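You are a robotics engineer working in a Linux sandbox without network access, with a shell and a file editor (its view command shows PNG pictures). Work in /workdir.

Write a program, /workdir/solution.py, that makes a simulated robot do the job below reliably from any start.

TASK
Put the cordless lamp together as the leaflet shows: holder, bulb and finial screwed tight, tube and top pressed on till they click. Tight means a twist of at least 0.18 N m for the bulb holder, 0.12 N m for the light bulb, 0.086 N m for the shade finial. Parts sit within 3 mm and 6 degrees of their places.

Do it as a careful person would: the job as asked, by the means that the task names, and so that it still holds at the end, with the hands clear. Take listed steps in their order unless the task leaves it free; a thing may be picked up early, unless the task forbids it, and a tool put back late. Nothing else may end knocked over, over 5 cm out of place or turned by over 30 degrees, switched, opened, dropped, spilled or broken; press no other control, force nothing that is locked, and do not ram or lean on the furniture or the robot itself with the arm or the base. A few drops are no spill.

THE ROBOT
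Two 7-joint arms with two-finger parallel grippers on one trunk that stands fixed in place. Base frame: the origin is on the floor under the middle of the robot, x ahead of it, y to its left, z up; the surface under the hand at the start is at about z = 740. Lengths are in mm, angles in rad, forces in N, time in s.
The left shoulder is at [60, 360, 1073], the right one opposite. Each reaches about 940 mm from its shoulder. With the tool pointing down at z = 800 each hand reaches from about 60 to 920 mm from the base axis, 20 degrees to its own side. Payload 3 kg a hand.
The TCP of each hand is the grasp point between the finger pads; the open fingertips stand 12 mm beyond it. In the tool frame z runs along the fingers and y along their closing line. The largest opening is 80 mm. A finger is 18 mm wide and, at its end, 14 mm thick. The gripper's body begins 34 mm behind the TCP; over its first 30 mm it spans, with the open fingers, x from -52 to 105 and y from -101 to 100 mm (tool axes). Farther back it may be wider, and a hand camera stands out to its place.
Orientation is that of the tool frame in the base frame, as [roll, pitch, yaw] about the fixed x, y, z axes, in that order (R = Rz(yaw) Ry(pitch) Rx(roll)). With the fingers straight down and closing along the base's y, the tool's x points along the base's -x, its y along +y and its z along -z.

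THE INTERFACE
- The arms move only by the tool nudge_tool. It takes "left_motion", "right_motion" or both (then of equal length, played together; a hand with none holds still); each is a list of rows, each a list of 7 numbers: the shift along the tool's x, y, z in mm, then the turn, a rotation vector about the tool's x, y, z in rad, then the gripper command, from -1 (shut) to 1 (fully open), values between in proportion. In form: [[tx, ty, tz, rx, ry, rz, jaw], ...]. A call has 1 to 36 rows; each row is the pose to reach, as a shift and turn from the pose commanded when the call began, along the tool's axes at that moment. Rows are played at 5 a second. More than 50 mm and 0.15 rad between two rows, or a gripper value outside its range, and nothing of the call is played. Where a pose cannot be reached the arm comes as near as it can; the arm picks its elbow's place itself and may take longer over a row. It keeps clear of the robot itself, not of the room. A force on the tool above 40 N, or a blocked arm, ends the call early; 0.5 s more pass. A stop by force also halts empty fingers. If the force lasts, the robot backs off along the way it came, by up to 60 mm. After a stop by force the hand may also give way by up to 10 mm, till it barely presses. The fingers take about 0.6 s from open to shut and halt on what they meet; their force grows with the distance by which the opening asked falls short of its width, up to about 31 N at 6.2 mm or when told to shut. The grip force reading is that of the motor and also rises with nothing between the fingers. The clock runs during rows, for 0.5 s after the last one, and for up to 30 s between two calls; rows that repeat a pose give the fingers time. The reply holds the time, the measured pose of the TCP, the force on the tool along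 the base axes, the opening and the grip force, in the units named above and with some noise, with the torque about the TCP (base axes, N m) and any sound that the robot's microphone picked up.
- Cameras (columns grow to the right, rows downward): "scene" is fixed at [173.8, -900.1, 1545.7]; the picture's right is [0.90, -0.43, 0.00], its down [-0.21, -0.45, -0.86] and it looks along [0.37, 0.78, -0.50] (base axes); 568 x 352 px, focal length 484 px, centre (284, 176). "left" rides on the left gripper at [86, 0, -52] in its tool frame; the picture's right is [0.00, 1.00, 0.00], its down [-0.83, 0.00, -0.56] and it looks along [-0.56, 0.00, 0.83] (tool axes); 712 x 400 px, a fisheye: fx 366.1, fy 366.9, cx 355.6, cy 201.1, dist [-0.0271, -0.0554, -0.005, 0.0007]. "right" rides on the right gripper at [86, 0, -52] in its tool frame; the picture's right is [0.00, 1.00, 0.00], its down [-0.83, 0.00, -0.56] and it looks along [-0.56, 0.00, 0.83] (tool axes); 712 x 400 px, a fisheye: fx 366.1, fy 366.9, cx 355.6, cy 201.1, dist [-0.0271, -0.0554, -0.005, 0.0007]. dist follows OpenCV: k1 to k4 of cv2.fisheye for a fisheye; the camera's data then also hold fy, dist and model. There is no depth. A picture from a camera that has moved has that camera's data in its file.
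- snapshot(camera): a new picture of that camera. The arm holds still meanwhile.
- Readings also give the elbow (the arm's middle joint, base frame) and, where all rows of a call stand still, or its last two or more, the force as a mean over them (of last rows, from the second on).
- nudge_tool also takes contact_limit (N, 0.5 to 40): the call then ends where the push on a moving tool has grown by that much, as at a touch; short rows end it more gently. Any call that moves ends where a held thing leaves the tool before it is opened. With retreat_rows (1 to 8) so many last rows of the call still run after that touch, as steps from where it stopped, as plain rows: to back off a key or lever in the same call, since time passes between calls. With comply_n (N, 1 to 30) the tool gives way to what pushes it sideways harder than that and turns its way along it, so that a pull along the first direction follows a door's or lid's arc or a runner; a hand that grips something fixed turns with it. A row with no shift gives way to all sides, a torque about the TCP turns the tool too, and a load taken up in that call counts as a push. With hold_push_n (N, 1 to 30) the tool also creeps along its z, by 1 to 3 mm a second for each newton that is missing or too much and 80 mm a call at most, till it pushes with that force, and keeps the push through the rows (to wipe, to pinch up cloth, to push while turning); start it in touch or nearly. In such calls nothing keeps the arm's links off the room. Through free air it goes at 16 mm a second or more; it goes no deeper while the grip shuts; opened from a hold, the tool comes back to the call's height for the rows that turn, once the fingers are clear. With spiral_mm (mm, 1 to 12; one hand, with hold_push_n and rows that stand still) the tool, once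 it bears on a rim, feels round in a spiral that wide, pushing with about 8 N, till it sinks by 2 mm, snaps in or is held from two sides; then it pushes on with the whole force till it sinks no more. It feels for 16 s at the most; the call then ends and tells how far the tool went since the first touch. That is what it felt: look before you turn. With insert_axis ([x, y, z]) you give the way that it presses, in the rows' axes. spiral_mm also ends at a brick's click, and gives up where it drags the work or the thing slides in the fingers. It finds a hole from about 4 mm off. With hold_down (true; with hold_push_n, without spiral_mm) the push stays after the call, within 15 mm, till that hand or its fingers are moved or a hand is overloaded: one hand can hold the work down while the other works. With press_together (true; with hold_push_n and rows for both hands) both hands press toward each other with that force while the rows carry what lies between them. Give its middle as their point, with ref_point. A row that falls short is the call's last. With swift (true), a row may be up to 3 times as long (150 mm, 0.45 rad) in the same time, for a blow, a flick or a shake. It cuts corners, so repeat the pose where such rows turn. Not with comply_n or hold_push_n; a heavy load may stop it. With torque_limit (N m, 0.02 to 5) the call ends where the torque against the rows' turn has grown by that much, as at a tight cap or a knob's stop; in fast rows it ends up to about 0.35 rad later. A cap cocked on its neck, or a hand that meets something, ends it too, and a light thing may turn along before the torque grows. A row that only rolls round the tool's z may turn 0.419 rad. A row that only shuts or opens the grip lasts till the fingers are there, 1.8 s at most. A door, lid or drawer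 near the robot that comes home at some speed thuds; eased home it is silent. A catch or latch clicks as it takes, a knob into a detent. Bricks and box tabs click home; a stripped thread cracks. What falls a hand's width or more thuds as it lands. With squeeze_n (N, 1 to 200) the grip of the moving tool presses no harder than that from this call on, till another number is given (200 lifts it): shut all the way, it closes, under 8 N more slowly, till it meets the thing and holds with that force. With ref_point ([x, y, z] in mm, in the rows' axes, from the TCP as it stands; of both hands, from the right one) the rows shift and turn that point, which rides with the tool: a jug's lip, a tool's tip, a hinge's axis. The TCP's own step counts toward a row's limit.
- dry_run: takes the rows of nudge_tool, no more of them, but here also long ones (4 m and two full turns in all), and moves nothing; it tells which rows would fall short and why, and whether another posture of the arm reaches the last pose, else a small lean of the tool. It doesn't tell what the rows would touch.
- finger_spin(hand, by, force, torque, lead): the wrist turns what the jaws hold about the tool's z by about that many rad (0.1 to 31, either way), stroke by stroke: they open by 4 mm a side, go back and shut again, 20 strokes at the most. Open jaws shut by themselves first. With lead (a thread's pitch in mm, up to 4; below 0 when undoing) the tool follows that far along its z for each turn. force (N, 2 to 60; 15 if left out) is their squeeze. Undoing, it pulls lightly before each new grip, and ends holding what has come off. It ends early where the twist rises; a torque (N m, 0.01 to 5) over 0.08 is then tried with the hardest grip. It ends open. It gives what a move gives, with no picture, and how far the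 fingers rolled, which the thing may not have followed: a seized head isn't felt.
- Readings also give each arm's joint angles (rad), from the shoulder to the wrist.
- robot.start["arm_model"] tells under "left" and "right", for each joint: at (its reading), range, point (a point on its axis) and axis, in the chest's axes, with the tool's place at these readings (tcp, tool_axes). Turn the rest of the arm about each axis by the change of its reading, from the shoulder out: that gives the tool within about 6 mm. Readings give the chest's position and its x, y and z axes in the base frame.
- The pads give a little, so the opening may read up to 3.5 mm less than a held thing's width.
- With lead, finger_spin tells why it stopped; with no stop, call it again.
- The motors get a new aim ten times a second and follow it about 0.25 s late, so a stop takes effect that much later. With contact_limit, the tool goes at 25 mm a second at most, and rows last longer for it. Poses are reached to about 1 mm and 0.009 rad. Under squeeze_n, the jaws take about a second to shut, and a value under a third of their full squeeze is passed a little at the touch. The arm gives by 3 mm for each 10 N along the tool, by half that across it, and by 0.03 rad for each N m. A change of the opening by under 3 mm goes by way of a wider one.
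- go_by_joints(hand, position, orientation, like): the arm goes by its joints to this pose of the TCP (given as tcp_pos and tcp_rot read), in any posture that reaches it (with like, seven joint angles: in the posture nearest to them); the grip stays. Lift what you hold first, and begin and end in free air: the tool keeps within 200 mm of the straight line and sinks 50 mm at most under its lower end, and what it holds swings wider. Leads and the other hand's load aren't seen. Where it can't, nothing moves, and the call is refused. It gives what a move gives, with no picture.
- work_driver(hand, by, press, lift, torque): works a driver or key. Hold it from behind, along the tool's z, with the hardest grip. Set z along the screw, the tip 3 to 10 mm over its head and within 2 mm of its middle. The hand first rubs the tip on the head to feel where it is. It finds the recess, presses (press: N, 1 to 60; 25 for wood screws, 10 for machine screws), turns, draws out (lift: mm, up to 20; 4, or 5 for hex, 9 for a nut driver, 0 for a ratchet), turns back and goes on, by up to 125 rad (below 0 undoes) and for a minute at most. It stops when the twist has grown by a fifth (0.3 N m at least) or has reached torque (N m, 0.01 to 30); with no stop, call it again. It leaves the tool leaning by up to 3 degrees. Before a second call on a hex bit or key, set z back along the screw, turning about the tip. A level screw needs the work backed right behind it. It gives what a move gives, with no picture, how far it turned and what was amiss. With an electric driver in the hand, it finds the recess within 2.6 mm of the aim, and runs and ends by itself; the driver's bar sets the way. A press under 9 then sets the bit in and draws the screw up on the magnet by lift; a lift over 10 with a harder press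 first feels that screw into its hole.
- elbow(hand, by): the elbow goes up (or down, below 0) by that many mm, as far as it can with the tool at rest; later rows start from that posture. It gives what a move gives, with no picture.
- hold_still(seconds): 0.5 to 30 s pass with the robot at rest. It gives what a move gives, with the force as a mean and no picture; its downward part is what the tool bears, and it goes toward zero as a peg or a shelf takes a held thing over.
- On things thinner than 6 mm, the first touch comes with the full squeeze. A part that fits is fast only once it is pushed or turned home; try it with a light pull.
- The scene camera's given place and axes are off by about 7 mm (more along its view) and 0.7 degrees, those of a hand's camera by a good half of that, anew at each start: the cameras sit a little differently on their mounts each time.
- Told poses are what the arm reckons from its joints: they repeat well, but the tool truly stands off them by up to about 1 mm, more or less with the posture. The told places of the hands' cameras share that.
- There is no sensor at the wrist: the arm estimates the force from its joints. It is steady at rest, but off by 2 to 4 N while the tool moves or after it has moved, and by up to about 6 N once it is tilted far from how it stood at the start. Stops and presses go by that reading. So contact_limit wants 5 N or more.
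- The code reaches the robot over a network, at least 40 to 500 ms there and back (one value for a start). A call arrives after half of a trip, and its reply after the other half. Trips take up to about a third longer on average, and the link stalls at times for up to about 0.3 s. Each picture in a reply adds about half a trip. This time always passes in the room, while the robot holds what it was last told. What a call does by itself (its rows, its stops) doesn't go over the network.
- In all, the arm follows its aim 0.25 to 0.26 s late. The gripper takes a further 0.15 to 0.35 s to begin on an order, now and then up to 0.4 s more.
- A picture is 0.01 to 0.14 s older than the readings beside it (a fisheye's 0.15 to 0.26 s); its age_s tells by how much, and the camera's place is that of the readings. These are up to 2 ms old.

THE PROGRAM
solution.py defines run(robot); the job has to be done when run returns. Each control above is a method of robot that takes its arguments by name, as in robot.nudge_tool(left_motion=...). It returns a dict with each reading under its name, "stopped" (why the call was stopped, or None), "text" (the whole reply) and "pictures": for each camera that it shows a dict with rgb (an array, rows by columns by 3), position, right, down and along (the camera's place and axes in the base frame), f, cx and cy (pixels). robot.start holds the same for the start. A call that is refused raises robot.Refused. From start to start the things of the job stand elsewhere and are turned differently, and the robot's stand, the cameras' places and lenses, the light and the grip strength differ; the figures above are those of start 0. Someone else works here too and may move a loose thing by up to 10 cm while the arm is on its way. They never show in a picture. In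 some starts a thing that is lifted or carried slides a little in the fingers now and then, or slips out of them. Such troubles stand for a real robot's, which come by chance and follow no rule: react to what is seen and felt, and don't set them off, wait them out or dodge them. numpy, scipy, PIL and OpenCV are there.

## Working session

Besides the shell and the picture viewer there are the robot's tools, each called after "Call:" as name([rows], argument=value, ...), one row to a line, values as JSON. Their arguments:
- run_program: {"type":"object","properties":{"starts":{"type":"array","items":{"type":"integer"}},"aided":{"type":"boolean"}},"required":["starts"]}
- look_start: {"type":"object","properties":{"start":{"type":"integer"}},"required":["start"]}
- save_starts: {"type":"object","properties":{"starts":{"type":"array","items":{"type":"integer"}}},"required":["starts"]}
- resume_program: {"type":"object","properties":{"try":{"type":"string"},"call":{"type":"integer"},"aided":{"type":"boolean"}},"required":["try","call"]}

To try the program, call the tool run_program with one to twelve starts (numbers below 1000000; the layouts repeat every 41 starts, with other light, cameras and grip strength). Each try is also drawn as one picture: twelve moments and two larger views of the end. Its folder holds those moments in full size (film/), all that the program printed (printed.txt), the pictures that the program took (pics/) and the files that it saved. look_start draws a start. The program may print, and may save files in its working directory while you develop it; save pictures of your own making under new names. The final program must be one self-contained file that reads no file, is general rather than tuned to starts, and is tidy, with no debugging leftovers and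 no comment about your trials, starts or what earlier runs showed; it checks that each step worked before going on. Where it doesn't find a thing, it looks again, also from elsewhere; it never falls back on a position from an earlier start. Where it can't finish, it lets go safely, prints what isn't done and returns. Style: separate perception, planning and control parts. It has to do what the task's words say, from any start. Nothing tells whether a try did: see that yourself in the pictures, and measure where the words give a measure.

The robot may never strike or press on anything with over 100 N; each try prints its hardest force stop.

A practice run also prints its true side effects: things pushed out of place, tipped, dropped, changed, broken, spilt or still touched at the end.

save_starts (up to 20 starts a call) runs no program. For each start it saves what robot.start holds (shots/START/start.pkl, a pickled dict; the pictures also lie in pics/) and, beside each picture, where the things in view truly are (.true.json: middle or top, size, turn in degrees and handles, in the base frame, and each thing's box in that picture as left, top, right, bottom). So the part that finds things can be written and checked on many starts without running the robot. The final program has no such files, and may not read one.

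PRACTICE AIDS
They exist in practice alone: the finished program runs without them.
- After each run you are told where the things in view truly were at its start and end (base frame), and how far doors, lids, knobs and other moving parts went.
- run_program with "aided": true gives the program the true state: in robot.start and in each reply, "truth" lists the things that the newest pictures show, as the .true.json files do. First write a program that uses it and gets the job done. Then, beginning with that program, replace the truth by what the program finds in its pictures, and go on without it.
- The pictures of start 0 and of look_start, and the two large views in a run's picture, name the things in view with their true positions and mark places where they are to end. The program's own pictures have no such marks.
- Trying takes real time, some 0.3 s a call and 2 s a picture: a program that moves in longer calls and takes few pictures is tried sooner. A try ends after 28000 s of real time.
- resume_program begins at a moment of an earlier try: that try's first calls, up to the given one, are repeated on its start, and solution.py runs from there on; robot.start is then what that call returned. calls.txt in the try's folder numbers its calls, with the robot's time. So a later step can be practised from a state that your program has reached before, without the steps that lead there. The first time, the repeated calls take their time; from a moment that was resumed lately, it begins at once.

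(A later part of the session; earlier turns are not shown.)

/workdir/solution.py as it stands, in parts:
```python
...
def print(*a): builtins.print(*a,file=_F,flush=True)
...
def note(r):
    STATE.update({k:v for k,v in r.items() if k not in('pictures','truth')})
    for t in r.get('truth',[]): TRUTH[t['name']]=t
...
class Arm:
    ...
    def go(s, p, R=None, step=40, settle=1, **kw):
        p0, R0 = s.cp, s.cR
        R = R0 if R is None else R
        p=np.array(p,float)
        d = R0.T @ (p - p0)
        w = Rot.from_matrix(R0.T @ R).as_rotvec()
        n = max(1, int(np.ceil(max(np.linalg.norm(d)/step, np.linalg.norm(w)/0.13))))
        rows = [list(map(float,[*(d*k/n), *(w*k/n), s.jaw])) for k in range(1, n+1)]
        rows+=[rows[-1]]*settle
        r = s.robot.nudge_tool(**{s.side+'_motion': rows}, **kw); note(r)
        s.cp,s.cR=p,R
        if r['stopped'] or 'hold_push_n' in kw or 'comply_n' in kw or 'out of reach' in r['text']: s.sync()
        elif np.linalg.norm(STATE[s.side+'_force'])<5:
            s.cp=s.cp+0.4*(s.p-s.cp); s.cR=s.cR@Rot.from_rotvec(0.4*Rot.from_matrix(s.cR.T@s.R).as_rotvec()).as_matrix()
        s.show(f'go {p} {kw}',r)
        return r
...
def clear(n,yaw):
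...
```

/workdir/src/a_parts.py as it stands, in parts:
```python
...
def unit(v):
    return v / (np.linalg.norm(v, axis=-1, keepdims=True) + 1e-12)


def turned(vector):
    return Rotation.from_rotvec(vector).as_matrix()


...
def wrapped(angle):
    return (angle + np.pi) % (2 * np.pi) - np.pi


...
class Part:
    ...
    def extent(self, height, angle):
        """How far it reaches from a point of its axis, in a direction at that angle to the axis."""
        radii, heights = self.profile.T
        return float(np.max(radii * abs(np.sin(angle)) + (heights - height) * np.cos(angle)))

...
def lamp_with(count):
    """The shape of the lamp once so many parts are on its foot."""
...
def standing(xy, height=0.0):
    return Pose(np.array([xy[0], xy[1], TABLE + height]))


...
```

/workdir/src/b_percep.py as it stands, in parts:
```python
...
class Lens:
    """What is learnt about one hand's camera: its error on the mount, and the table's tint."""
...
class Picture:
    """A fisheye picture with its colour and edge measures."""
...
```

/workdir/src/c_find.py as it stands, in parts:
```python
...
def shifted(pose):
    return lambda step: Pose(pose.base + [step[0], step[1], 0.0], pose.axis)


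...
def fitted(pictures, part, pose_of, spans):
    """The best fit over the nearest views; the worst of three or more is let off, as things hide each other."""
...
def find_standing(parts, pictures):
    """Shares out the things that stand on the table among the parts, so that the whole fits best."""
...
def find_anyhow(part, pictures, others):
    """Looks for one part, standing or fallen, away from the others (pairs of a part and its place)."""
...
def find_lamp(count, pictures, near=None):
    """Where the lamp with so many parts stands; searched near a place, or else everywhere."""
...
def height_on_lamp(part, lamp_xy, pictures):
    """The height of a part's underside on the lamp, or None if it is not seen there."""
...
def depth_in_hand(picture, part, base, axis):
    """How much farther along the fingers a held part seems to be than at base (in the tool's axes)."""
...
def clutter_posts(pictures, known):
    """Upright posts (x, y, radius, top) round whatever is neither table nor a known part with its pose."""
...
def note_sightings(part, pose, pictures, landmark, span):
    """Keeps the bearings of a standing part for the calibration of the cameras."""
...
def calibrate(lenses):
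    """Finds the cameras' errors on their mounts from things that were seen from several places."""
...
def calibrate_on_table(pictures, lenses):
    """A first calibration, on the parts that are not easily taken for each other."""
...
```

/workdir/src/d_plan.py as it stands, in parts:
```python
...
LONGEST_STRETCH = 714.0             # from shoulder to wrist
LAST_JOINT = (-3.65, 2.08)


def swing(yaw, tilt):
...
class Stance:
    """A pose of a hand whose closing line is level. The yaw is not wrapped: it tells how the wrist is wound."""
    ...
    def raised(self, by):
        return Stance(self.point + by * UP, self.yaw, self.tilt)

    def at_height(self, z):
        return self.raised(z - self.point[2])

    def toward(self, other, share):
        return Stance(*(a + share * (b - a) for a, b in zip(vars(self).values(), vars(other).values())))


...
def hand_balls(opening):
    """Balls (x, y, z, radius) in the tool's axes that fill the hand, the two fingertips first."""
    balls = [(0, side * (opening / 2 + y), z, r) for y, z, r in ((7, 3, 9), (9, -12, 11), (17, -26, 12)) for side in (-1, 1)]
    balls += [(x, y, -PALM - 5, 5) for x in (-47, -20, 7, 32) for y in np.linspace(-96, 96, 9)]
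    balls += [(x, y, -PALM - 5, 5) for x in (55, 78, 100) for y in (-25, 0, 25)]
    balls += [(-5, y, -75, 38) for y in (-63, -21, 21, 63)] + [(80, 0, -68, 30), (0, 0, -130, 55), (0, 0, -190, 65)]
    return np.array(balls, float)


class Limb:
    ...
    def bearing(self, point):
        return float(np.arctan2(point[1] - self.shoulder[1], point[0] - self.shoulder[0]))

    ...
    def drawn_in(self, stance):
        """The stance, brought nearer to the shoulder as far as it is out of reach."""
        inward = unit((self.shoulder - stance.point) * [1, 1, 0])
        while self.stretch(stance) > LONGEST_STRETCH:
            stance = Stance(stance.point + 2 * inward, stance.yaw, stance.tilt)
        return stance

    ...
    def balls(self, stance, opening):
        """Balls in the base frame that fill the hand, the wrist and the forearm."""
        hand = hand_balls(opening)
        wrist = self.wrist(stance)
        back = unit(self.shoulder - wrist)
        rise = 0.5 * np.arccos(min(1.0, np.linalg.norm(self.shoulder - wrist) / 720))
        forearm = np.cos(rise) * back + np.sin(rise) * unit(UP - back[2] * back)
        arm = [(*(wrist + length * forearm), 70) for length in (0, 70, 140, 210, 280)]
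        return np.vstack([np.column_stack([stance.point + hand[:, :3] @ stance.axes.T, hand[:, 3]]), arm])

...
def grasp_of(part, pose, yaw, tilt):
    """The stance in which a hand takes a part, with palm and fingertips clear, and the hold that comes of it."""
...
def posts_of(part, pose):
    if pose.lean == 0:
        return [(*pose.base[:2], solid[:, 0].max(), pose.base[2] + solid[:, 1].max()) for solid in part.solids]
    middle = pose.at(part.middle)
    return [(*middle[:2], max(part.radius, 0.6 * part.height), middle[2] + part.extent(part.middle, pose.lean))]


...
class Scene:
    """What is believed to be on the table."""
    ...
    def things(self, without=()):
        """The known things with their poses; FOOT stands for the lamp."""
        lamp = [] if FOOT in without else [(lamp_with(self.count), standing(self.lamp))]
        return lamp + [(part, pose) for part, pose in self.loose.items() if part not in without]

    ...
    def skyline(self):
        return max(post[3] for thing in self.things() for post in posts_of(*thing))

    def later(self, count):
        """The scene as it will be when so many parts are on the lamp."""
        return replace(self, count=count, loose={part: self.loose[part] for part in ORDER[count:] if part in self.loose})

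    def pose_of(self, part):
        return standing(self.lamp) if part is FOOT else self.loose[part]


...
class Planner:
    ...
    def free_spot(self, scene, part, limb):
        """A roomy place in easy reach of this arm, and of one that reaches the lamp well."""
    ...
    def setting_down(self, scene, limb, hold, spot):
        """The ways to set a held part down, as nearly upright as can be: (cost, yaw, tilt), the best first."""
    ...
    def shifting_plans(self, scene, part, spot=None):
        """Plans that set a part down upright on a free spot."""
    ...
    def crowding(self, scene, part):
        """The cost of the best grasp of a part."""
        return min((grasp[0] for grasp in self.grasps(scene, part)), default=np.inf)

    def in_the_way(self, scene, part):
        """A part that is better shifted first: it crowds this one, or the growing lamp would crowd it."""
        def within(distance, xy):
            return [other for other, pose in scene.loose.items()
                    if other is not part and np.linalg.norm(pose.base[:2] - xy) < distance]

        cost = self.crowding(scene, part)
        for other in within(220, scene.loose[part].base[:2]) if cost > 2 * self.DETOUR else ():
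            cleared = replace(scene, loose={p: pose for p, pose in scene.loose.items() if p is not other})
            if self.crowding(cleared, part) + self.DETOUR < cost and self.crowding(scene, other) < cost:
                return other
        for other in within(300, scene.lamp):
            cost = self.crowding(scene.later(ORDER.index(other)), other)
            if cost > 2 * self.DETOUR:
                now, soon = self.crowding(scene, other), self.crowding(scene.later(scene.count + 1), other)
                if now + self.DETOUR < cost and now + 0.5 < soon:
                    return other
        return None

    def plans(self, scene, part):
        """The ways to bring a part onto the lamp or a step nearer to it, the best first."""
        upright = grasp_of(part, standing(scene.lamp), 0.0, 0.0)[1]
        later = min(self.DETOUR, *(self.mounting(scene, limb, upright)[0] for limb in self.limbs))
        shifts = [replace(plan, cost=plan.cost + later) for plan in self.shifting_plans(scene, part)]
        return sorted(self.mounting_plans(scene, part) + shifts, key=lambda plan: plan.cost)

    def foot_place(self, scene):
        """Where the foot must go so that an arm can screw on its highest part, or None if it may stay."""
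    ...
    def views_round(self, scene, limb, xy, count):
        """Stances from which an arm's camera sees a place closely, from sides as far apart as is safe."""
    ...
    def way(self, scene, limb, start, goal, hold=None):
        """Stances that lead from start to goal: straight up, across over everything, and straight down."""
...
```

```bash
cd /workdir && python3 - <<'EOF'
s=open('src/d_plan.py').read()
s=s.replace("[(80, 0, -68, 30), (0, 0, -130, 55), (0, 0, -190, 65)]","[(80, 0, -68, 30), (0, 0, -130, 50), (0, 0, -200, 55)]")
s=s.replace('''        arm = [(*(wrist + length * forearm), 70) for length in (0, 70, 140, 210, 280)]
''','''        across = unit(np.cross(forearm, stance.axes[:, 2]))
        arm = [(*(wrist + length * forearm + aside * across), 56) for length, aside in FOREARM]
''')
s=s.replace('''LAST_JOINT = (-3.65, 2.08)
''','''LAST_JOINT = (-3.65, 2.08)
FOREARM = [(0, -72), (0, 0), (0, 72), (80, -60), (80, 0), (80, 60), (160, -25), (160, 25), (240, 0), (320, 0)]
''')
a=s.index('    def in_the_way('); b=s.index('    def plans(')
s=s[:a]+'''    def crowded_by(self, scene, part):
        """A neighbour that is better shifted before a part is taken, if there is one."""
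        cost = self.crowding(scene, part)
        for other, pose in scene.loose.items() if cost > 2 * self.DETOUR else ():
            if other is not part and np.linalg.norm(pose.base - scene.loose[part].base) < 260 + other.radius:
                cleared = replace(scene, loose={p: scene.loose[p] for p in scene.loose if p is not other})
                if self.crowding(cleared, part) + self.DETOUR < cost and self.crowding(scene, other) < cost:
                    return other
        return None

    def in_the_way(self, scene, part):
        """A part that is better shifted first: it crowds this one, or the growing lamp would crowd it."""
        for other, pose in scene.loose.items():
            if other is not part and np.linalg.norm(pose.base[:2] - scene.lamp) < 300:
                cost = self.crowding(scene.later(ORDER.index(other)), other)
                if cost > 2 * self.DETOUR:
                    now, soon = self.crowding(scene, other), self.crowding(scene.later(scene.count + 1), other)
                    if now + self.DETOUR < cost and now + 0.5 < soon:
                        return self.crowded_by(scene, other) or other
        return self.crowded_by(scene, part)

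'''+s[b:]
open('src/d_plan.py','w').write(s)
EOF
cat > src/e_control.py <<'EOF'


# ======================================================================================
# Control
# ======================================================================================

class Setback(Exception):
    """A step has not worked, and can be tried again."""


class Slipped(Setback):
    """The part has left the fingers."""


class Stuck(Exception):
    """The job cannot be finished."""


class Arm(Limb):
    """Moves one hand, and takes pictures with its camera."""

    def __init__(self, robot, side):
        start = robot.start
        shoulder = np.array(start["chest position"]) + start["arm_model"][side]["point"][0] @ np.array(start["chest axes"])
        super().__init__(side, shoulder)
        self.robot, self.jaw, self.hold = robot, 1.0, None
        self.read(start)
        self.aim = self.point, self.axes
        self.lens = Lens(start["pictures"][side], self.point, self.axes)
        self.home = Stance(np.array([400.0, 0.92 * shoulder[1], TABLE + 320]))

    def read(self, reply):
        self.point = np.array(reply[f"{self.side}_tcp_pos"], float)
        self.axes = Rotation.from_euler("xyz", reply[f"{self.side}_tcp_rot"]).as_matrix()
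        self.force = np.array(reply[f"{self.side}_force"], float)
        self.width = reply[f"{self.side}_gripper_width"]
        self.last_joint = reply[f"{self.side}_joint angles"][6]
        self.stopped, self.told = reply["stopped"], reply["text"]

    @property
    def stance(self):
        """Where the hand was last told to be."""
        point, axes = self.aim
        wound = self.bearing(point) + self.winding * self.last_joint
        yaw = wound + wrapped(np.arctan2(-axes[0, 1], axes[1, 1]) - wound)
        return Stance(point, yaw, float(np.arctan2(axes[2, 0], -axes[2, 2])))

    def rows_to(self, stances):
        point, axes = self.aim
        return [[*map(float, (stance.point - point) @ axes), *map(float, Rotation.from_matrix(axes.T @ stance.axes).as_rotvec()), self.jaw]
                for stance in stances]

    def steps(self, stances, stride, turn):
        """The way through the stances, cut into steps no longer than these."""
        steps = []
        for start, end in itertools.pairwise([self.stance, *stances]):
            count = max(np.linalg.norm(end.point - start.point) / stride, np.hypot(end.yaw - start.yaw, end.tilt - start.tilt) / turn)
            steps += [start.toward(end, share) for share in np.linspace(0, 1, int(count) + 2)[1:]]
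        return steps

    def can_follow(self, stances):
        """Asks the robot, without moving, whether the arm gets through these stances."""
        reply = self.robot.dry_run(**{f"{self.side}_motion": self.rows_to(self.steps(stances, 1000.0, 1.2))})
        return "short" not in reply["text"]

    def play(self, steps, **options):
        self.read(self.robot.nudge_tool(**{f"{self.side}_motion": self.rows_to(steps)}, **options))
        goal = steps[-1]
        astray = np.linalg.norm(self.point - goal.point)
        share = 1.0 if self.stopped or astray > 4 or "hold_push_n" in options else 0.4
        self.aim = (goal.point + share * (self.point - goal.point),
                    goal.axes @ turned(share * Rotation.from_matrix(goal.axes.T @ self.axes).as_rotvec()))
        if self.hold and self.width < self.hold.part.width / 2:
            raise Slipped(f"the {self.hold.part.name} has slipped out")
        return astray

    def go(self, *stances, stride=45.0):
        """Through free air."""
        steps = self.steps(stances, stride, 0.135)
        for first in range(0, len(steps), 21):
            astray = self.play(steps[first:first + 21] + steps[-1:] * (first + 21 >= len(steps)))
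            if self.stopped or astray > 12:
                raise Setback(f"the {self.side} arm did not get through")

    def settle(self, stance):
        """Takes a stance that is near, as exactly as the arm can."""
        for _ in range(3):
            self.go(stance)
            if np.linalg.norm((self.point - stance.point)[:2]) < 0.45:
                return

    def lower(self, stance, stride, limit=6.0):
        """Down to a stance, or until the hand meets something; tells whether it got there."""
        for _ in range(4):
            before = self.point[2]
            self.play(self.steps([stance], stride, 0.1)[:36], contact_limit=limit)
            if self.point[2] < stance.point[2] + 1.2:
                return True
            if self.stopped and (self.force[2] > limit / 2 or self.point[2] > before - 1):
                break
        return False

    def push(self, newtons, **options):
        """Presses straight down with that force."""
        self.play([self.stance] * 6, hold_push_n=newtons, **options)

    def fingers(self, opening):
        """Opens the fingers that wide, or shuts them for 0."""
        self.jaw, self.hold = opening / 40 - 1.0, None
        self.play([self.stance])

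    def spin(self, by, torque, lead):
        """Turns what lies between the fingers; gives how far, and whether the twist was reached."""
        self.hold = None
        reply = self.robot.finger_spin(hand=self.side, by=by, force=20, torque=torque, lead=lead)
        self.read(reply)
        self.aim, self.jaw = (self.point, self.axes), self.width / 40 - 1.0
        return abs(float(reply["fingers rolled"])), "rose to the torque" in (self.stopped or "")

    def look(self):
        return Picture(self.robot.snapshot(camera=self.side)["pictures"][self.side], self.lens, self.width)

    @property
    def underside(self):
        """The height over the table of the held part's underside."""
        return (self.point + self.axes @ self.hold.base)[2] - TABLE


# x, y, yaw and tilt of the hands, the angles in degrees; the second round is for what the first has missed
SURVEYS = (
    {"left": [(400, 300, 0, 5), (640, 130, 65, 0), (640, 330, -65, 0), (640, 280, 5, -10), (520, 150, 0, 0)],
     "right": [(400, -300, 0, 5), (640, -330, 65, 0), (640, -30, -65, 0), (640, -230, 0, -12), (520, -30, 0, 0)]},
    {"left": [(380, 120, 0, 12), (520, 330, -40, 0), (740, 200, 75, 0), (740, 300, -80, 0), (540, 60, 50, 0)],
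     "right": [(380, -120, 0, 12), (520, -380, 35, 0), (740, -300, 80, 0), (720, -120, -75, 0), (520, -100, -50, 0)]},
)


class Job:
    """Puts the lamp together, part by part, and checks each."""

    def __init__(self, robot):
        self.arms = [Arm(robot, side) for side in SIDES]
        self.planner = Planner(self.arms)
        self.scene = Scene()
        self.lamp_for = {}          # the lamp's place as each arm has measured it
        self.landmarks = {}         # for each thing that has not been touched since, its name in the calibration

    def assemble(self):
        self.take_stock()
        self.with_retries(self.bring_foot_in_reach)
        for part in ORDER:
            self.with_retries(self.install, part)

    def with_retries(self, step, *arguments):
        trouble = None
        for _ in range(14):
            try:
                if step(*arguments):
                    return
            except Setback as setback:
                trouble = setback
        raise Stuck(trouble or "no way to go on was found")

    # ---- moving about ----

    def travel(self, arm, goal):
        for other in self.arms:
            if other is not arm:
                self.park(other)
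        arm.go(*self.planner.way(self.scene, arm, arm.stance, goal, arm.hold))

    def park(self, arm):
        if np.linalg.norm(arm.point - arm.home.point) > 10:
            arm.go(*self.planner.way(self.scene, arm, arm.stance, arm.home, arm.hold))

    def withdraw(self, arm):
        """Straight up, clear of everything, with the fingers wide open."""
        here = arm.stance
        arm.go(here.raised(15), self.planner.way(self.scene, arm, here, here.raised(15))[1], stride=25.0)
        arm.fingers(80)

    # ---- looking ----

    def survey(self, stations):
        pictures = []
        for arm in self.arms:
            for x, y, yaw, tilt in stations[arm.side]:
                self.travel(arm, Stance(np.array([x, y, arm.home.point[2]]), *np.radians([yaw, tilt])))
                pictures.append(arm.look())
        return pictures

    def look_round(self, arm, xy, count):
        pictures = []
        for stance in self.planner.views_round(self.scene, arm, xy, count):
            self.travel(arm, stance)
            pictures.append(arm.look())
        return pictures

    def learn_from(self, part, pose, pictures):
        note_sightings(part, pose, pictures, self.landmarks.setdefault(part, object()), 6)

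    def recalibrate(self):
        calibrate([arm.lens for arm in self.arms])

    def take_stock(self):
        """Finds the foot, the parts and the clutter, and calibrates the cameras on them."""
        pictures, found = [], {}
        for stations in SURVEYS:
            pictures += self.survey(stations)
            calibrate_on_table(pictures, [arm.lens for arm in self.arms])
            found = {find.part: find.pose for find in find_standing((FOOT, *ORDER), pictures)}
            if len(found) > len(ORDER):
                break
        if FOOT not in found:
            raise Stuck("the lamp foot was not found")
        for part, pose in found.items():
            self.learn_from(part, pose, pictures)
        self.recalibrate()
        self.scene.clutter = clutter_posts(pictures, found.items())
        self.scene.lamp, self.scene.loose = found.pop(FOOT).base[:2], found

    def nearest_arm(self, xy):
        return min(self.arms, key=lambda arm: np.linalg.norm(arm.shoulder[:2] - xy))

    def search(self, part, near=None):
        """Looks for a part that is not where it was: round that place first, then everywhere."""
        self.scene.loose.pop(part, None)
        self.landmarks.pop(part, None)
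        others = [(other, pose.at(other.middle)[:2] if other in ORDER else pose.base[:2]) for other, pose in self.scene.things()]
        find = None if near is None else find_anyhow(part, self.look_round(self.nearest_arm(near), near, 3), others)
        for stations in SURVEYS:
            if not find:
                find = find_anyhow(part, self.survey(stations), others)
        if find and find.pose.lean > 0 and (near is None or np.linalg.norm(find.xy - near) > 60):
            find = find_anyhow(part, self.look_round(self.nearest_arm(find.xy), find.xy, 3), others) or find
        if find:
            self.scene.loose[part] = find.pose

    def inspect_lamp(self, arm, count):
        """Measures the place of the lamp, which has so many parts by now; gives the pictures."""
        for attempt in range(3):
            pictures = self.look_round(arm, self.scene.lamp, 2 if arm in self.lamp_for else 3)
            place = find_lamp(count, pictures, self.scene.lamp)
            if place is not None:
                break
            self.landmarks.pop(FOOT, None)
            self.lamp_for.clear()
            place = find_lamp(count, pictures if attempt == 0 else self.survey(SURVEYS[attempt - 1]))
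            self.scene.lamp = self.scene.lamp if place is None else place
        else:
            raise Stuck("the lamp is not seen")
        if count == 0:
            self.learn_from(FOOT, standing(place), pictures)
            self.recalibrate()
            place = place + fit(pictures, FOOT, shifted(standing(place)), [3, 3])[0]
        if np.linalg.norm(place - self.lamp_for.get(arm, place)) > 1.5:
            self.lamp_for.clear()
        self.scene.lamp = self.lamp_for[arm] = (place + self.lamp_for.get(arm, place)) / 2
        return pictures

    # ---- taking a part and setting it down ----

    def feasible(self, plans):
        """The first of the plans that its arm can follow."""
        for plan in plans[:30]:
            arm, hold = plan.limb, plan.hold
            if plan.spot is None:
                goal = hold.stance(self.scene.lamp, hold.part.lands, plan.yaw)
            else:
                goal = hold.stance(plan.spot, 0.0, plan.yaw, plan.tilt)
            if (arm.can_follow(self.planner.way(self.scene, arm, arm.stance, plan.grasp)
                               + self.planner.way(self.scene, arm, plan.grasp, goal, hold))):
                return plan
        raise Stuck("no arm can take the part")

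    def sighted(self, arm, part, pose, span):
        """The pose of a part in a new picture; searches for the part if it is no longer there."""
        picture = arm.look()
        find = fitted([picture], part, shifted(pose), [span, span])
        if find.score < 0.22:
            self.withdraw(arm)
            self.search(part, pose.at(part.middle)[:2])
            raise Setback(f"the {part.name} was not where it had been")
        if pose.lean == 0:
            self.learn_from(part, find.pose, [picture])
            self.recalibrate()
            find = fitted([picture], part, shifted(find.pose), [3, 3])
        return find.pose

    def take(self, plan):
        """Grips a part; gives the depth in the hand at which it is then seen."""
        arm, part, scene = plan.limb, plan.hold.part, self.scene
        pose = scene.pose_of(part)
        hover = pose.at(part.middle)[2] + part.extent(part.middle, pose.lean) + 30
        self.travel(arm, arm.drawn_in(plan.grasp.at_height(hover + 70)))
        if part is not FOOT:
            pose = self.sighted(arm, part, pose, 12)
            arm.go(arm.drawn_in(grasp_of(part, pose, plan.grasp.yaw, plan.grasp.tilt)[0].at_height(hover)))
            pose = scene.loose[part] = self.sighted(arm, part, pose, 5)
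        stance, hold = grasp_of(part, pose, plan.grasp.yaw, plan.grasp.tilt)
        self.landmarks.pop(part, None)
        arm.jaw = hold.opening / 40 - 1.0
        arm.settle(stance.at_height(hover - 10))
        if arm.lower(stance, 6.0, limit=8.0):
            arm.fingers(0)
            if abs(arm.width - part.width) < 5:
                hold.base = (pose.base - arm.point) @ arm.axes * [1, 0, 1]
                arm.hold = hold
                return depth_in_hand(arm.look(), part, hold.base, hold.axis)
            arm.fingers(hold.opening)
        self.withdraw(arm)
        if part is not FOOT:
            self.search(part, pose.at(part.middle)[:2])
        raise Setback(f"the {part.name} could not be gripped")

    def set_down(self, arm, spot, yaw, tilt):
        hold = arm.hold
        self.travel(arm, hold.stance(spot, 40.0, yaw, tilt))
        if arm.lower(hold.stance(spot, 10.0, yaw, tilt), 5.0, limit=8.0):
            arm.lower(hold.stance(spot, -1.5, yaw, tilt), 1.0, limit=5.0)
        arm.fingers(min(80.0, hold.opening))
        self.withdraw(arm)
        if hold.part is FOOT:
            self.scene.lamp = spot
            self.lamp_for.clear()
        elif abs(tilt - hold.slant) > 0.1:
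            self.search(hold.part, spot)
        else:
            self.scene.loose[hold.part] = standing(spot)

    def put_aside(self, arm):
        """Sets the held part down again, to take it anew."""
        spot = self.planner.free_spot(self.scene, arm.hold.part, arm)
        self.set_down(arm, spot, *self.planner.setting_down(self.scene, arm, arm.hold, spot)[0][1:])

    def carry_out(self, plan):
        """Takes a part and sets it down or mounts it; tells whether it is on the lamp."""
        arm, part = plan.limb, plan.hold.part
        if plan.spot is None and arm not in self.lamp_for:
            self.inspect_lamp(arm, self.scene.count)
        depth = self.take(plan)
        try:
            if plan.spot is None:
                self.mount(arm, plan.yaw, depth)
            else:
                self.set_down(arm, plan.spot, plan.yaw, plan.tilt)
        except Slipped:
            place = arm.point[:2]
            arm.fingers(80)
            self.withdraw(arm)
            if part is not FOOT:
                self.search(part, place)
            raise
        except Setback:
            if arm.hold:
                self.put_aside(arm)
            raise
        return plan.spot is None

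    def bring_foot_in_reach(self):
        place = self.planner.foot_place(self.scene)
        if place is None:
            return True
        blocking = [part for part, pose in self.scene.loose.items()
                    if np.linalg.norm(pose.base[:2] - place) < FOOT.radius + part.radius + 12]
        if blocking:
            return self.carry_out(self.feasible(self.planner.shifting_plans(self.scene, blocking[0])))
        self.inspect_lamp(self.nearest_arm(self.scene.lamp), 0)
        self.carry_out(self.feasible(self.planner.shifting_plans(self.scene, FOOT, place)))
        return True

    # ---- mounting ----

    def install(self, part):
        """One step toward having a part on the lamp; tells whether it sits there and is fast."""
        scene = self.scene
        if part not in scene.loose:
            arm = self.nearest_arm(scene.lamp)
            height = height_on_lamp(part, scene.lamp, self.inspect_lamp(arm, scene.count))
            if height is not None:
                return self.finish_on_lamp(arm, part, height)
            self.search(part)
            if part not in scene.loose:
                raise Stuck(f"the {part.name} was not found")
        other = self.planner.in_the_way(scene, part)
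        plan = self.feasible(self.planner.shifting_plans(scene, other) if other else self.planner.plans(scene, part))
        return self.carry_out(plan) and self.confirm(plan.limb, part, self.fasten(plan.limb, part))

    def mount(self, arm, yaw, depth):
        """Lowers the held part onto the lamp until it is in its hole or over its pin."""
        hold, part, xy = arm.hold, arm.hold.part, self.lamp_for[arm]
        above = hold.stance(xy, lamp_with(self.scene.count).height + 8, yaw)
        self.travel(arm, arm.drawn_in(above))
        if part.fixing != "loose" and abs(depth_in_hand(arm.look(), part, hold.base, hold.axis) - depth) > 1.8:
            raise Setback(f"the {part.name} has slid in the fingers")
        arm.settle(above)
        entered = part.brink - min(8.0, 0.6 * (part.brink - part.lands))
        home = hold.stance(xy, part.lands - (0 if part.lands > part.seat and part.fixing == "loose" else 3), yaw)
        if arm.lower(hold.stance(xy, part.brink + 7, yaw), 5.0, limit=8.0):
            arm.lower(home, 1.5)
        if entered < arm.underside < part.brink + 10:
            arm.push(8, spiral_mm=4, insert_axis=list(map(float, -UP @ arm.axes)))
            if part.lands + 3 < arm.underside < entered:
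                arm.lower(replace(home, point=np.r_[arm.point[:2], home.point[2]]), 1.5)
        if arm.underside > entered:
            self.lamp_for.clear()
            raise Setback(f"the {part.name} did not go on")
        del self.scene.loose[part]

    def fasten(self, arm, part):
        """Screws or presses home the part between the fingers and lets go; tells whether it was felt to be fast."""
        if part.fixing == "screw":
            fast = self.screw(arm, part)
        else:
            fast = part.fixing == "loose" or self.press(arm)
        arm.fingers(min(80.0, part.width + 24))
        self.scene.count += 1
        try:
            self.withdraw(arm)
        finally:
            self.scene.count -= 1
        return fast

    def screw(self, arm, part):
        left = 2 * np.pi * ((part.lands - part.seat) / part.pitch + 3)
        while left > 0:
            rolled, tight = arm.spin(min(left, 4 * np.pi), 1.25 * part.tight, part.pitch)
            if tight:
                arm.spin(1.0, 1.6 * part.tight, part.pitch)
                return True
            left -= max(rolled, 2.0)
        return False

    def press(self, arm):
        for newtons in (14, 22, 30):
            if "snap" in arm.told:
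                return True
            arm.push(newtons)
        return "snap" in arm.told

    def confirm(self, arm, part, fast):
        """Looks whether a part sits at its height, and if so counts it as done."""
        grown = self.scene.later(self.scene.count + 1)
        before, self.scene = self.scene, grown
        try:
            height = height_on_lamp(part, grown.lamp, self.inspect_lamp(arm, grown.count))
        finally:
            before.lamp, self.scene = grown.lamp, before
        if fast and height is not None and abs(height - part.seat) < 3:
            self.scene.count += 1
            return True
        raise Setback(f"the {part.name} does not sit fast in its place")

    def finish_on_lamp(self, arm, part, height):
        raise Stuck(f"the {part.name} does not sit")

    def let_go(self):
        for arm in self.arms:
            self.park(arm)


def run(robot):
    job = Job(robot)
    try:
        job.assemble()
        print("The lamp is together.")
    except (Stuck, Setback, robot.Refused) as trouble:
        print(f"Not done: {', '.join(part.name for part in ORDER[job.scene.count:])} ({trouble}).")
    job.let_go()
EOF
python3 - <<'EOF'
s=open('/workdir/src/d_plan.py').read()
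s=s.replace('''        return max(post[3] for thing in self.things() for post in posts_of(*thing))
''','''        if self.lamp is None:
            return TABLE + FOOT.height
        return max(post[3] for thing in self.things() for post in posts_of(*thing))
''')
open('/workdir/src/d_plan.py','w').write(s)
EOF
cat > dev/hooks.py <<'EOF'


# ---------------- development instrumentation (not part of the solution) ----------------
import pickle as _pickle, time as _time, traceback as _tb, builtins as _b
np.set_printoptions(precision=1,suppress=True,linewidth=200)
_F=open('out.txt','w'); _LOG=[]; _STATE={}; _TRUTH={}; _DEPTH=[0]; _N=[0]
def _p(*a): _b.print('%6.1f #%d'%(_STATE.get('clock',0),_N[0]),' '*_DEPTH[0]*2,*a,file=_F,flush=True)
def _s(x):
    if isinstance(x,Part): return x.name
    if isinstance(x,Limb): return x.side
    if isinstance(x,Stance): return '<%s y%.0f t%.0f>'%(x.point,np.degrees(x.yaw),np.degrees(x.tilt))
    if isinstance(x,Pose): return '<%s lean %.0f head %.0f>'%(x.base,np.degrees(x.lean),np.degrees(x.heading))
    if isinstance(x,Find): return '%s %s %.2f'%(x.part.name,_s(x.pose),x.score)
    if isinstance(x,Plan): return 'plan(%s %s c%.1f %s -> %s y%.0f t%.0f)'%(x.hold.part.name,x.limb.side,x.cost,_s(x.grasp),x.spot,np.degrees(x.yaw),np.degrees(x.tilt))
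    if isinstance(x,(list,tuple)): return '[%d]'%len(x) if len(x)>3 or any(isinstance(i,(Picture,Plan)) for i in x) else '('+','.join(map(_s,x))+')'
    if isinstance(x,float): return '%.2f'%x
    if isinstance(x,(Picture,Job,Scene,dict)) or callable(x): return ''
    return str(x)
def _t(part):
    t=_TRUTH.get(part.name); return t and 'TRUTH %s z%s tilt%s'%(t['centre'][:2],t['foot_top_z'],t['tilt'])
def _wrap(owner,name,enter=True):
    f=owner[name] if isinstance(owner,dict) else getattr(owner,name)
    def g(*a,**k):
        args=' '.join(filter(None,map(_s,a)))
        if enter: _p('>',name,args); _DEPTH[0]+=1
        try: r=f(*a,**k)
        except Exception as e:
            _p('!',name,type(e).__name__,e); raise
        finally: _DEPTH[0]-=enter
        parts=[x for x in a if isinstance(x,Part)] or ([FOOT] if 'lamp' in name else [])
        if r is not None or not enter: _p('=',name,'' if enter else args,'->',_s(r),(_t(parts[0]) or '') if parts else '')
        return r
    if isinstance(owner,dict): owner[name]=g
    else: setattr(owner,name,g)
for _n in ('install','carry_out','search','inspect_lamp','sighted','take','set_down','put_aside','mount','fasten','confirm','finish_on_lamp','survey','bring_foot_in_reach'): _wrap(Job,_n)
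for _n in ('find_anyhow','find_lamp','height_on_lamp','depth_in_hand'): _wrap(globals(),_n,False)
class _Spy:
    def __init__(s,robot):
        s._r=robot; s.start=robot.start; s.Refused=robot.Refused; s._note(robot.start)
        for c,p in robot.start['pictures'].items(): _LOG.append(dict(p,tag='start',side=c,state=dict(_STATE),truth=robot.start.get('truth'),call=0))
    def _note(s,r):
        _STATE.update({k:v for k,v in r.items() if k not in('pictures','truth','arm_model')})
        for t in r.get('truth') or []: _TRUTH[t['name']]=t
    def __getattr__(s,name):
        def call(**k):
            _N[0]+=1
            try: r=getattr(s._r,name)(**k)
            except s.Refused as e: _p('REFUSED',name,e); raise
            s._note(r)
            extra=[l[:150] for l in r['text'].split('\n') if not l.startswith(('clock','left_','right_','chest','stops so far','left joints','right joints','stopped in row','taken'))]
            if name=='snapshot':
                fr=[f.name for f in _tb.extract_stack() if f.name in('survey','sighted','take','mount','search','inspect_lamp')]
                _LOG.append(dict(r['pictures'][k['camera']],tag=' '.join(fr),side=k['camera'],state=dict(_STATE),truth=r.get('truth'),call=_N[0]))
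            elif name=='dry_run': _p('.dry',r['text'][:400].replace('\n',' | '))
            else:
                h=k.get('hand') or ('left' if 'left_motion' in k else 'right'); o={a:b for a,b in k.items() if 'motion' not in a and a not in('hand','insert_axis')}
                _p('.',h[0],name if name!='nudge_tool' else len(k[h+'_motion']),o or '',np.array(r[h+'_tcp_pos']),'F',r[h+'_force'],'w',r[h+'_gripper_width'],r[h+'_grasp_force'],'STOP:'+r['stopped'][:70] if r['stopped'] else '',extra or '')
            return r
        return call
_run=run
def run(robot):
    try: _run(_Spy(robot))
    except Exception: _p(_tb.format_exc()); raise
    finally: _pickle.dump(_LOG,open('log.pkl','wb'))
EOF
cat > dev/build.py <<'EOF'
import sys,glob
src=''.join(open(f).read() for f in sorted(glob.glob('/workdir/src/[a-z]_*.py')))
for extra in sys.argv[1:]: src+=open('/workdir/dev/%s.py'%extra).read()
compile(src,'solution.py','exec'); open('/workdir/solution.py','w').write(src); print(len(src.split('\n')),'lines')
EOF
cat > dev/exp_dry.py <<'EOF'

def _run(robot):
    job=Job(robot); a=job.arms[1]
    for s in ([Stance(np.array([600,-200,900.]))],[Stance(np.array([600,-200,900.])),Stance(np.array([900,-200,900.]))],[Stance(np.array([600,-200,900.]),-2.5)],[Stance(np.array([450,300,1000.]))],[Stance(np.array([500,-200,800.]),0.3,1.0)],[Stance(np.array([500,-200,800.]),1.8,1.0),Stance(np.array([500,-200,800.]),3.4,1.0)]):
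        r=robot.dry_run(right_motion=a.rows_to(a.steps(s,1000,1.2))); _p({k:v for k,v in r.items()})
EOF
python3 dev/build.py hooks exp_dry; python3 dev/t14.py | cut -c1-330 | grep -E "start(2|11|12|19|9) "
```

```text
1539 lines
_start2 8s bulb l c4.1 y-97 t0 gap6(tube,41) | top r c24.9 y175 t29 ->[ 520. -140.] y55 t29 gap-1(lamp,57) | shade r c0.7 y10 t-16 | finial l c7.0 y-16 t-23 ->[480.  20.] y-38 t-23 gap5(lamp,14)
_start9 8s disc l c0.2 y-65 t-8 | vase l c0.2 y-6 t-8 | ring l c0.2 y-21 t-8 | bead l c0.9 y-115 t-8 | [dish] tube r c6.0 y54 t-23 ->[540. 120.] y45 t-23 | dish l c0.3 y-34 t-8
start11 8s vase l c0.3 y6 t-8 | ring l c0.3 y-48 t-8 | bead l c0.2 y2 t-8 | [dish] finial l c13.5 y-155 t29 ->[500. 280.] y-40 t29 gap4(lamp,6) | shade r c1.4 y17 t-23
start12 9s [bead] bulb l c9.3 y-131 t29 ->[480. 180.] y-23 t29 gap5(tube,34) | bead r c1.3 y37 t-16 | shade r c5.9 y7 t-29 ->[ 480. -180.] y23 t-29 | finial r c4.4 y100 t-16 ->[ 520. -120.] y27 t-16
start19 7s [disc] finial l c6.4 y-24 t-23 ->[460. -20.] y-43 t-23 gap9(lamp,45) | vase l c0.2 y-29 t-8 | ring l c0.2 y-11 t-8 | bead l c0.2 y-7 t-8 | dish l c0.3 y-59 t-8
```

Call:
run_program(starts=[13], aided=true)

```text
start 13: the program ran to its end; ended at 1 s after 6 calls; force stops 0; side effects: none; picture: runs/013_start13/film.png
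truly, at the start (base frame, mm): seat disc middle [481.0, -127.0, 747.0], turned 140.0 degrees; pear vase middle [554.0, 226.0, 769.0], turned 123.0 degrees; spacer ring middle [841.0, 282.0, 745.0], turned 31.0 degrees; round bead middle [604.0, 108.0, 757.0], turned -61.0 degrees; gallery dish middle [650.0, 355.0, 747.0], turned -22.0 degrees; lamp shade middle [709.0, -347.0, 794.0], turned 144.0 degrees; bulb holder middle [643.0, 209.0, 756.0], turned -72.0 degrees; light bulb middle [495.0, -208.0, 770.0], turned 139.0 degrees; opal tube middle [650.0, -173.0, 785.0], turned 6.0 degrees; studded top middle [427.0, -376.0, 762.0], turned -108.0 degrees; shade finial middle [389.0, -206.0, 754.0], turned -97.0 degrees; lamp foot middle [678.0, -50.0, 816.0], turned -90.0 degrees; leaflet middle [937.0, -50.0, 873.0], turned -90.0 degrees
truly, at the end (base frame, mm): seat disc middle [481.0, -127.0, 747.0], turned 140.0 degrees; pear vase middle [554.0, 226.0, 769.0], turned 123.0 degrees; spacer ring middle [841.0, 282.0, 745.0], turned 31.0 degrees; round bead middle [604.0, 108.0, 757.0], turned -61.0 degrees; gallery dish middle [650.0, 355.0, 747.0], turned -22.0 degrees; lamp shade middle [709.0, -347.0, 794.0], turned 144.0 degrees; bulb holder middle [643.0, 209.0, 756.0], turned -72.0 degrees; light bulb middle [495.0, -208.0, 770.0], turned 139.0 degrees; opal tube middle [650.0, -173.0, 785.0], turned 6.0 degrees; studded top middle [427.0, -376.0, 762.0], turned -108.0 degrees; shade finial middle [389.0, -206.0, 754.0], turned -97.0 degrees; lamp foot middle [678.0, -50.0, 816.0], turned -90.0 degrees; leaflet middle [937.0, -50.0, 873.0], turned -90.0 degrees
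```

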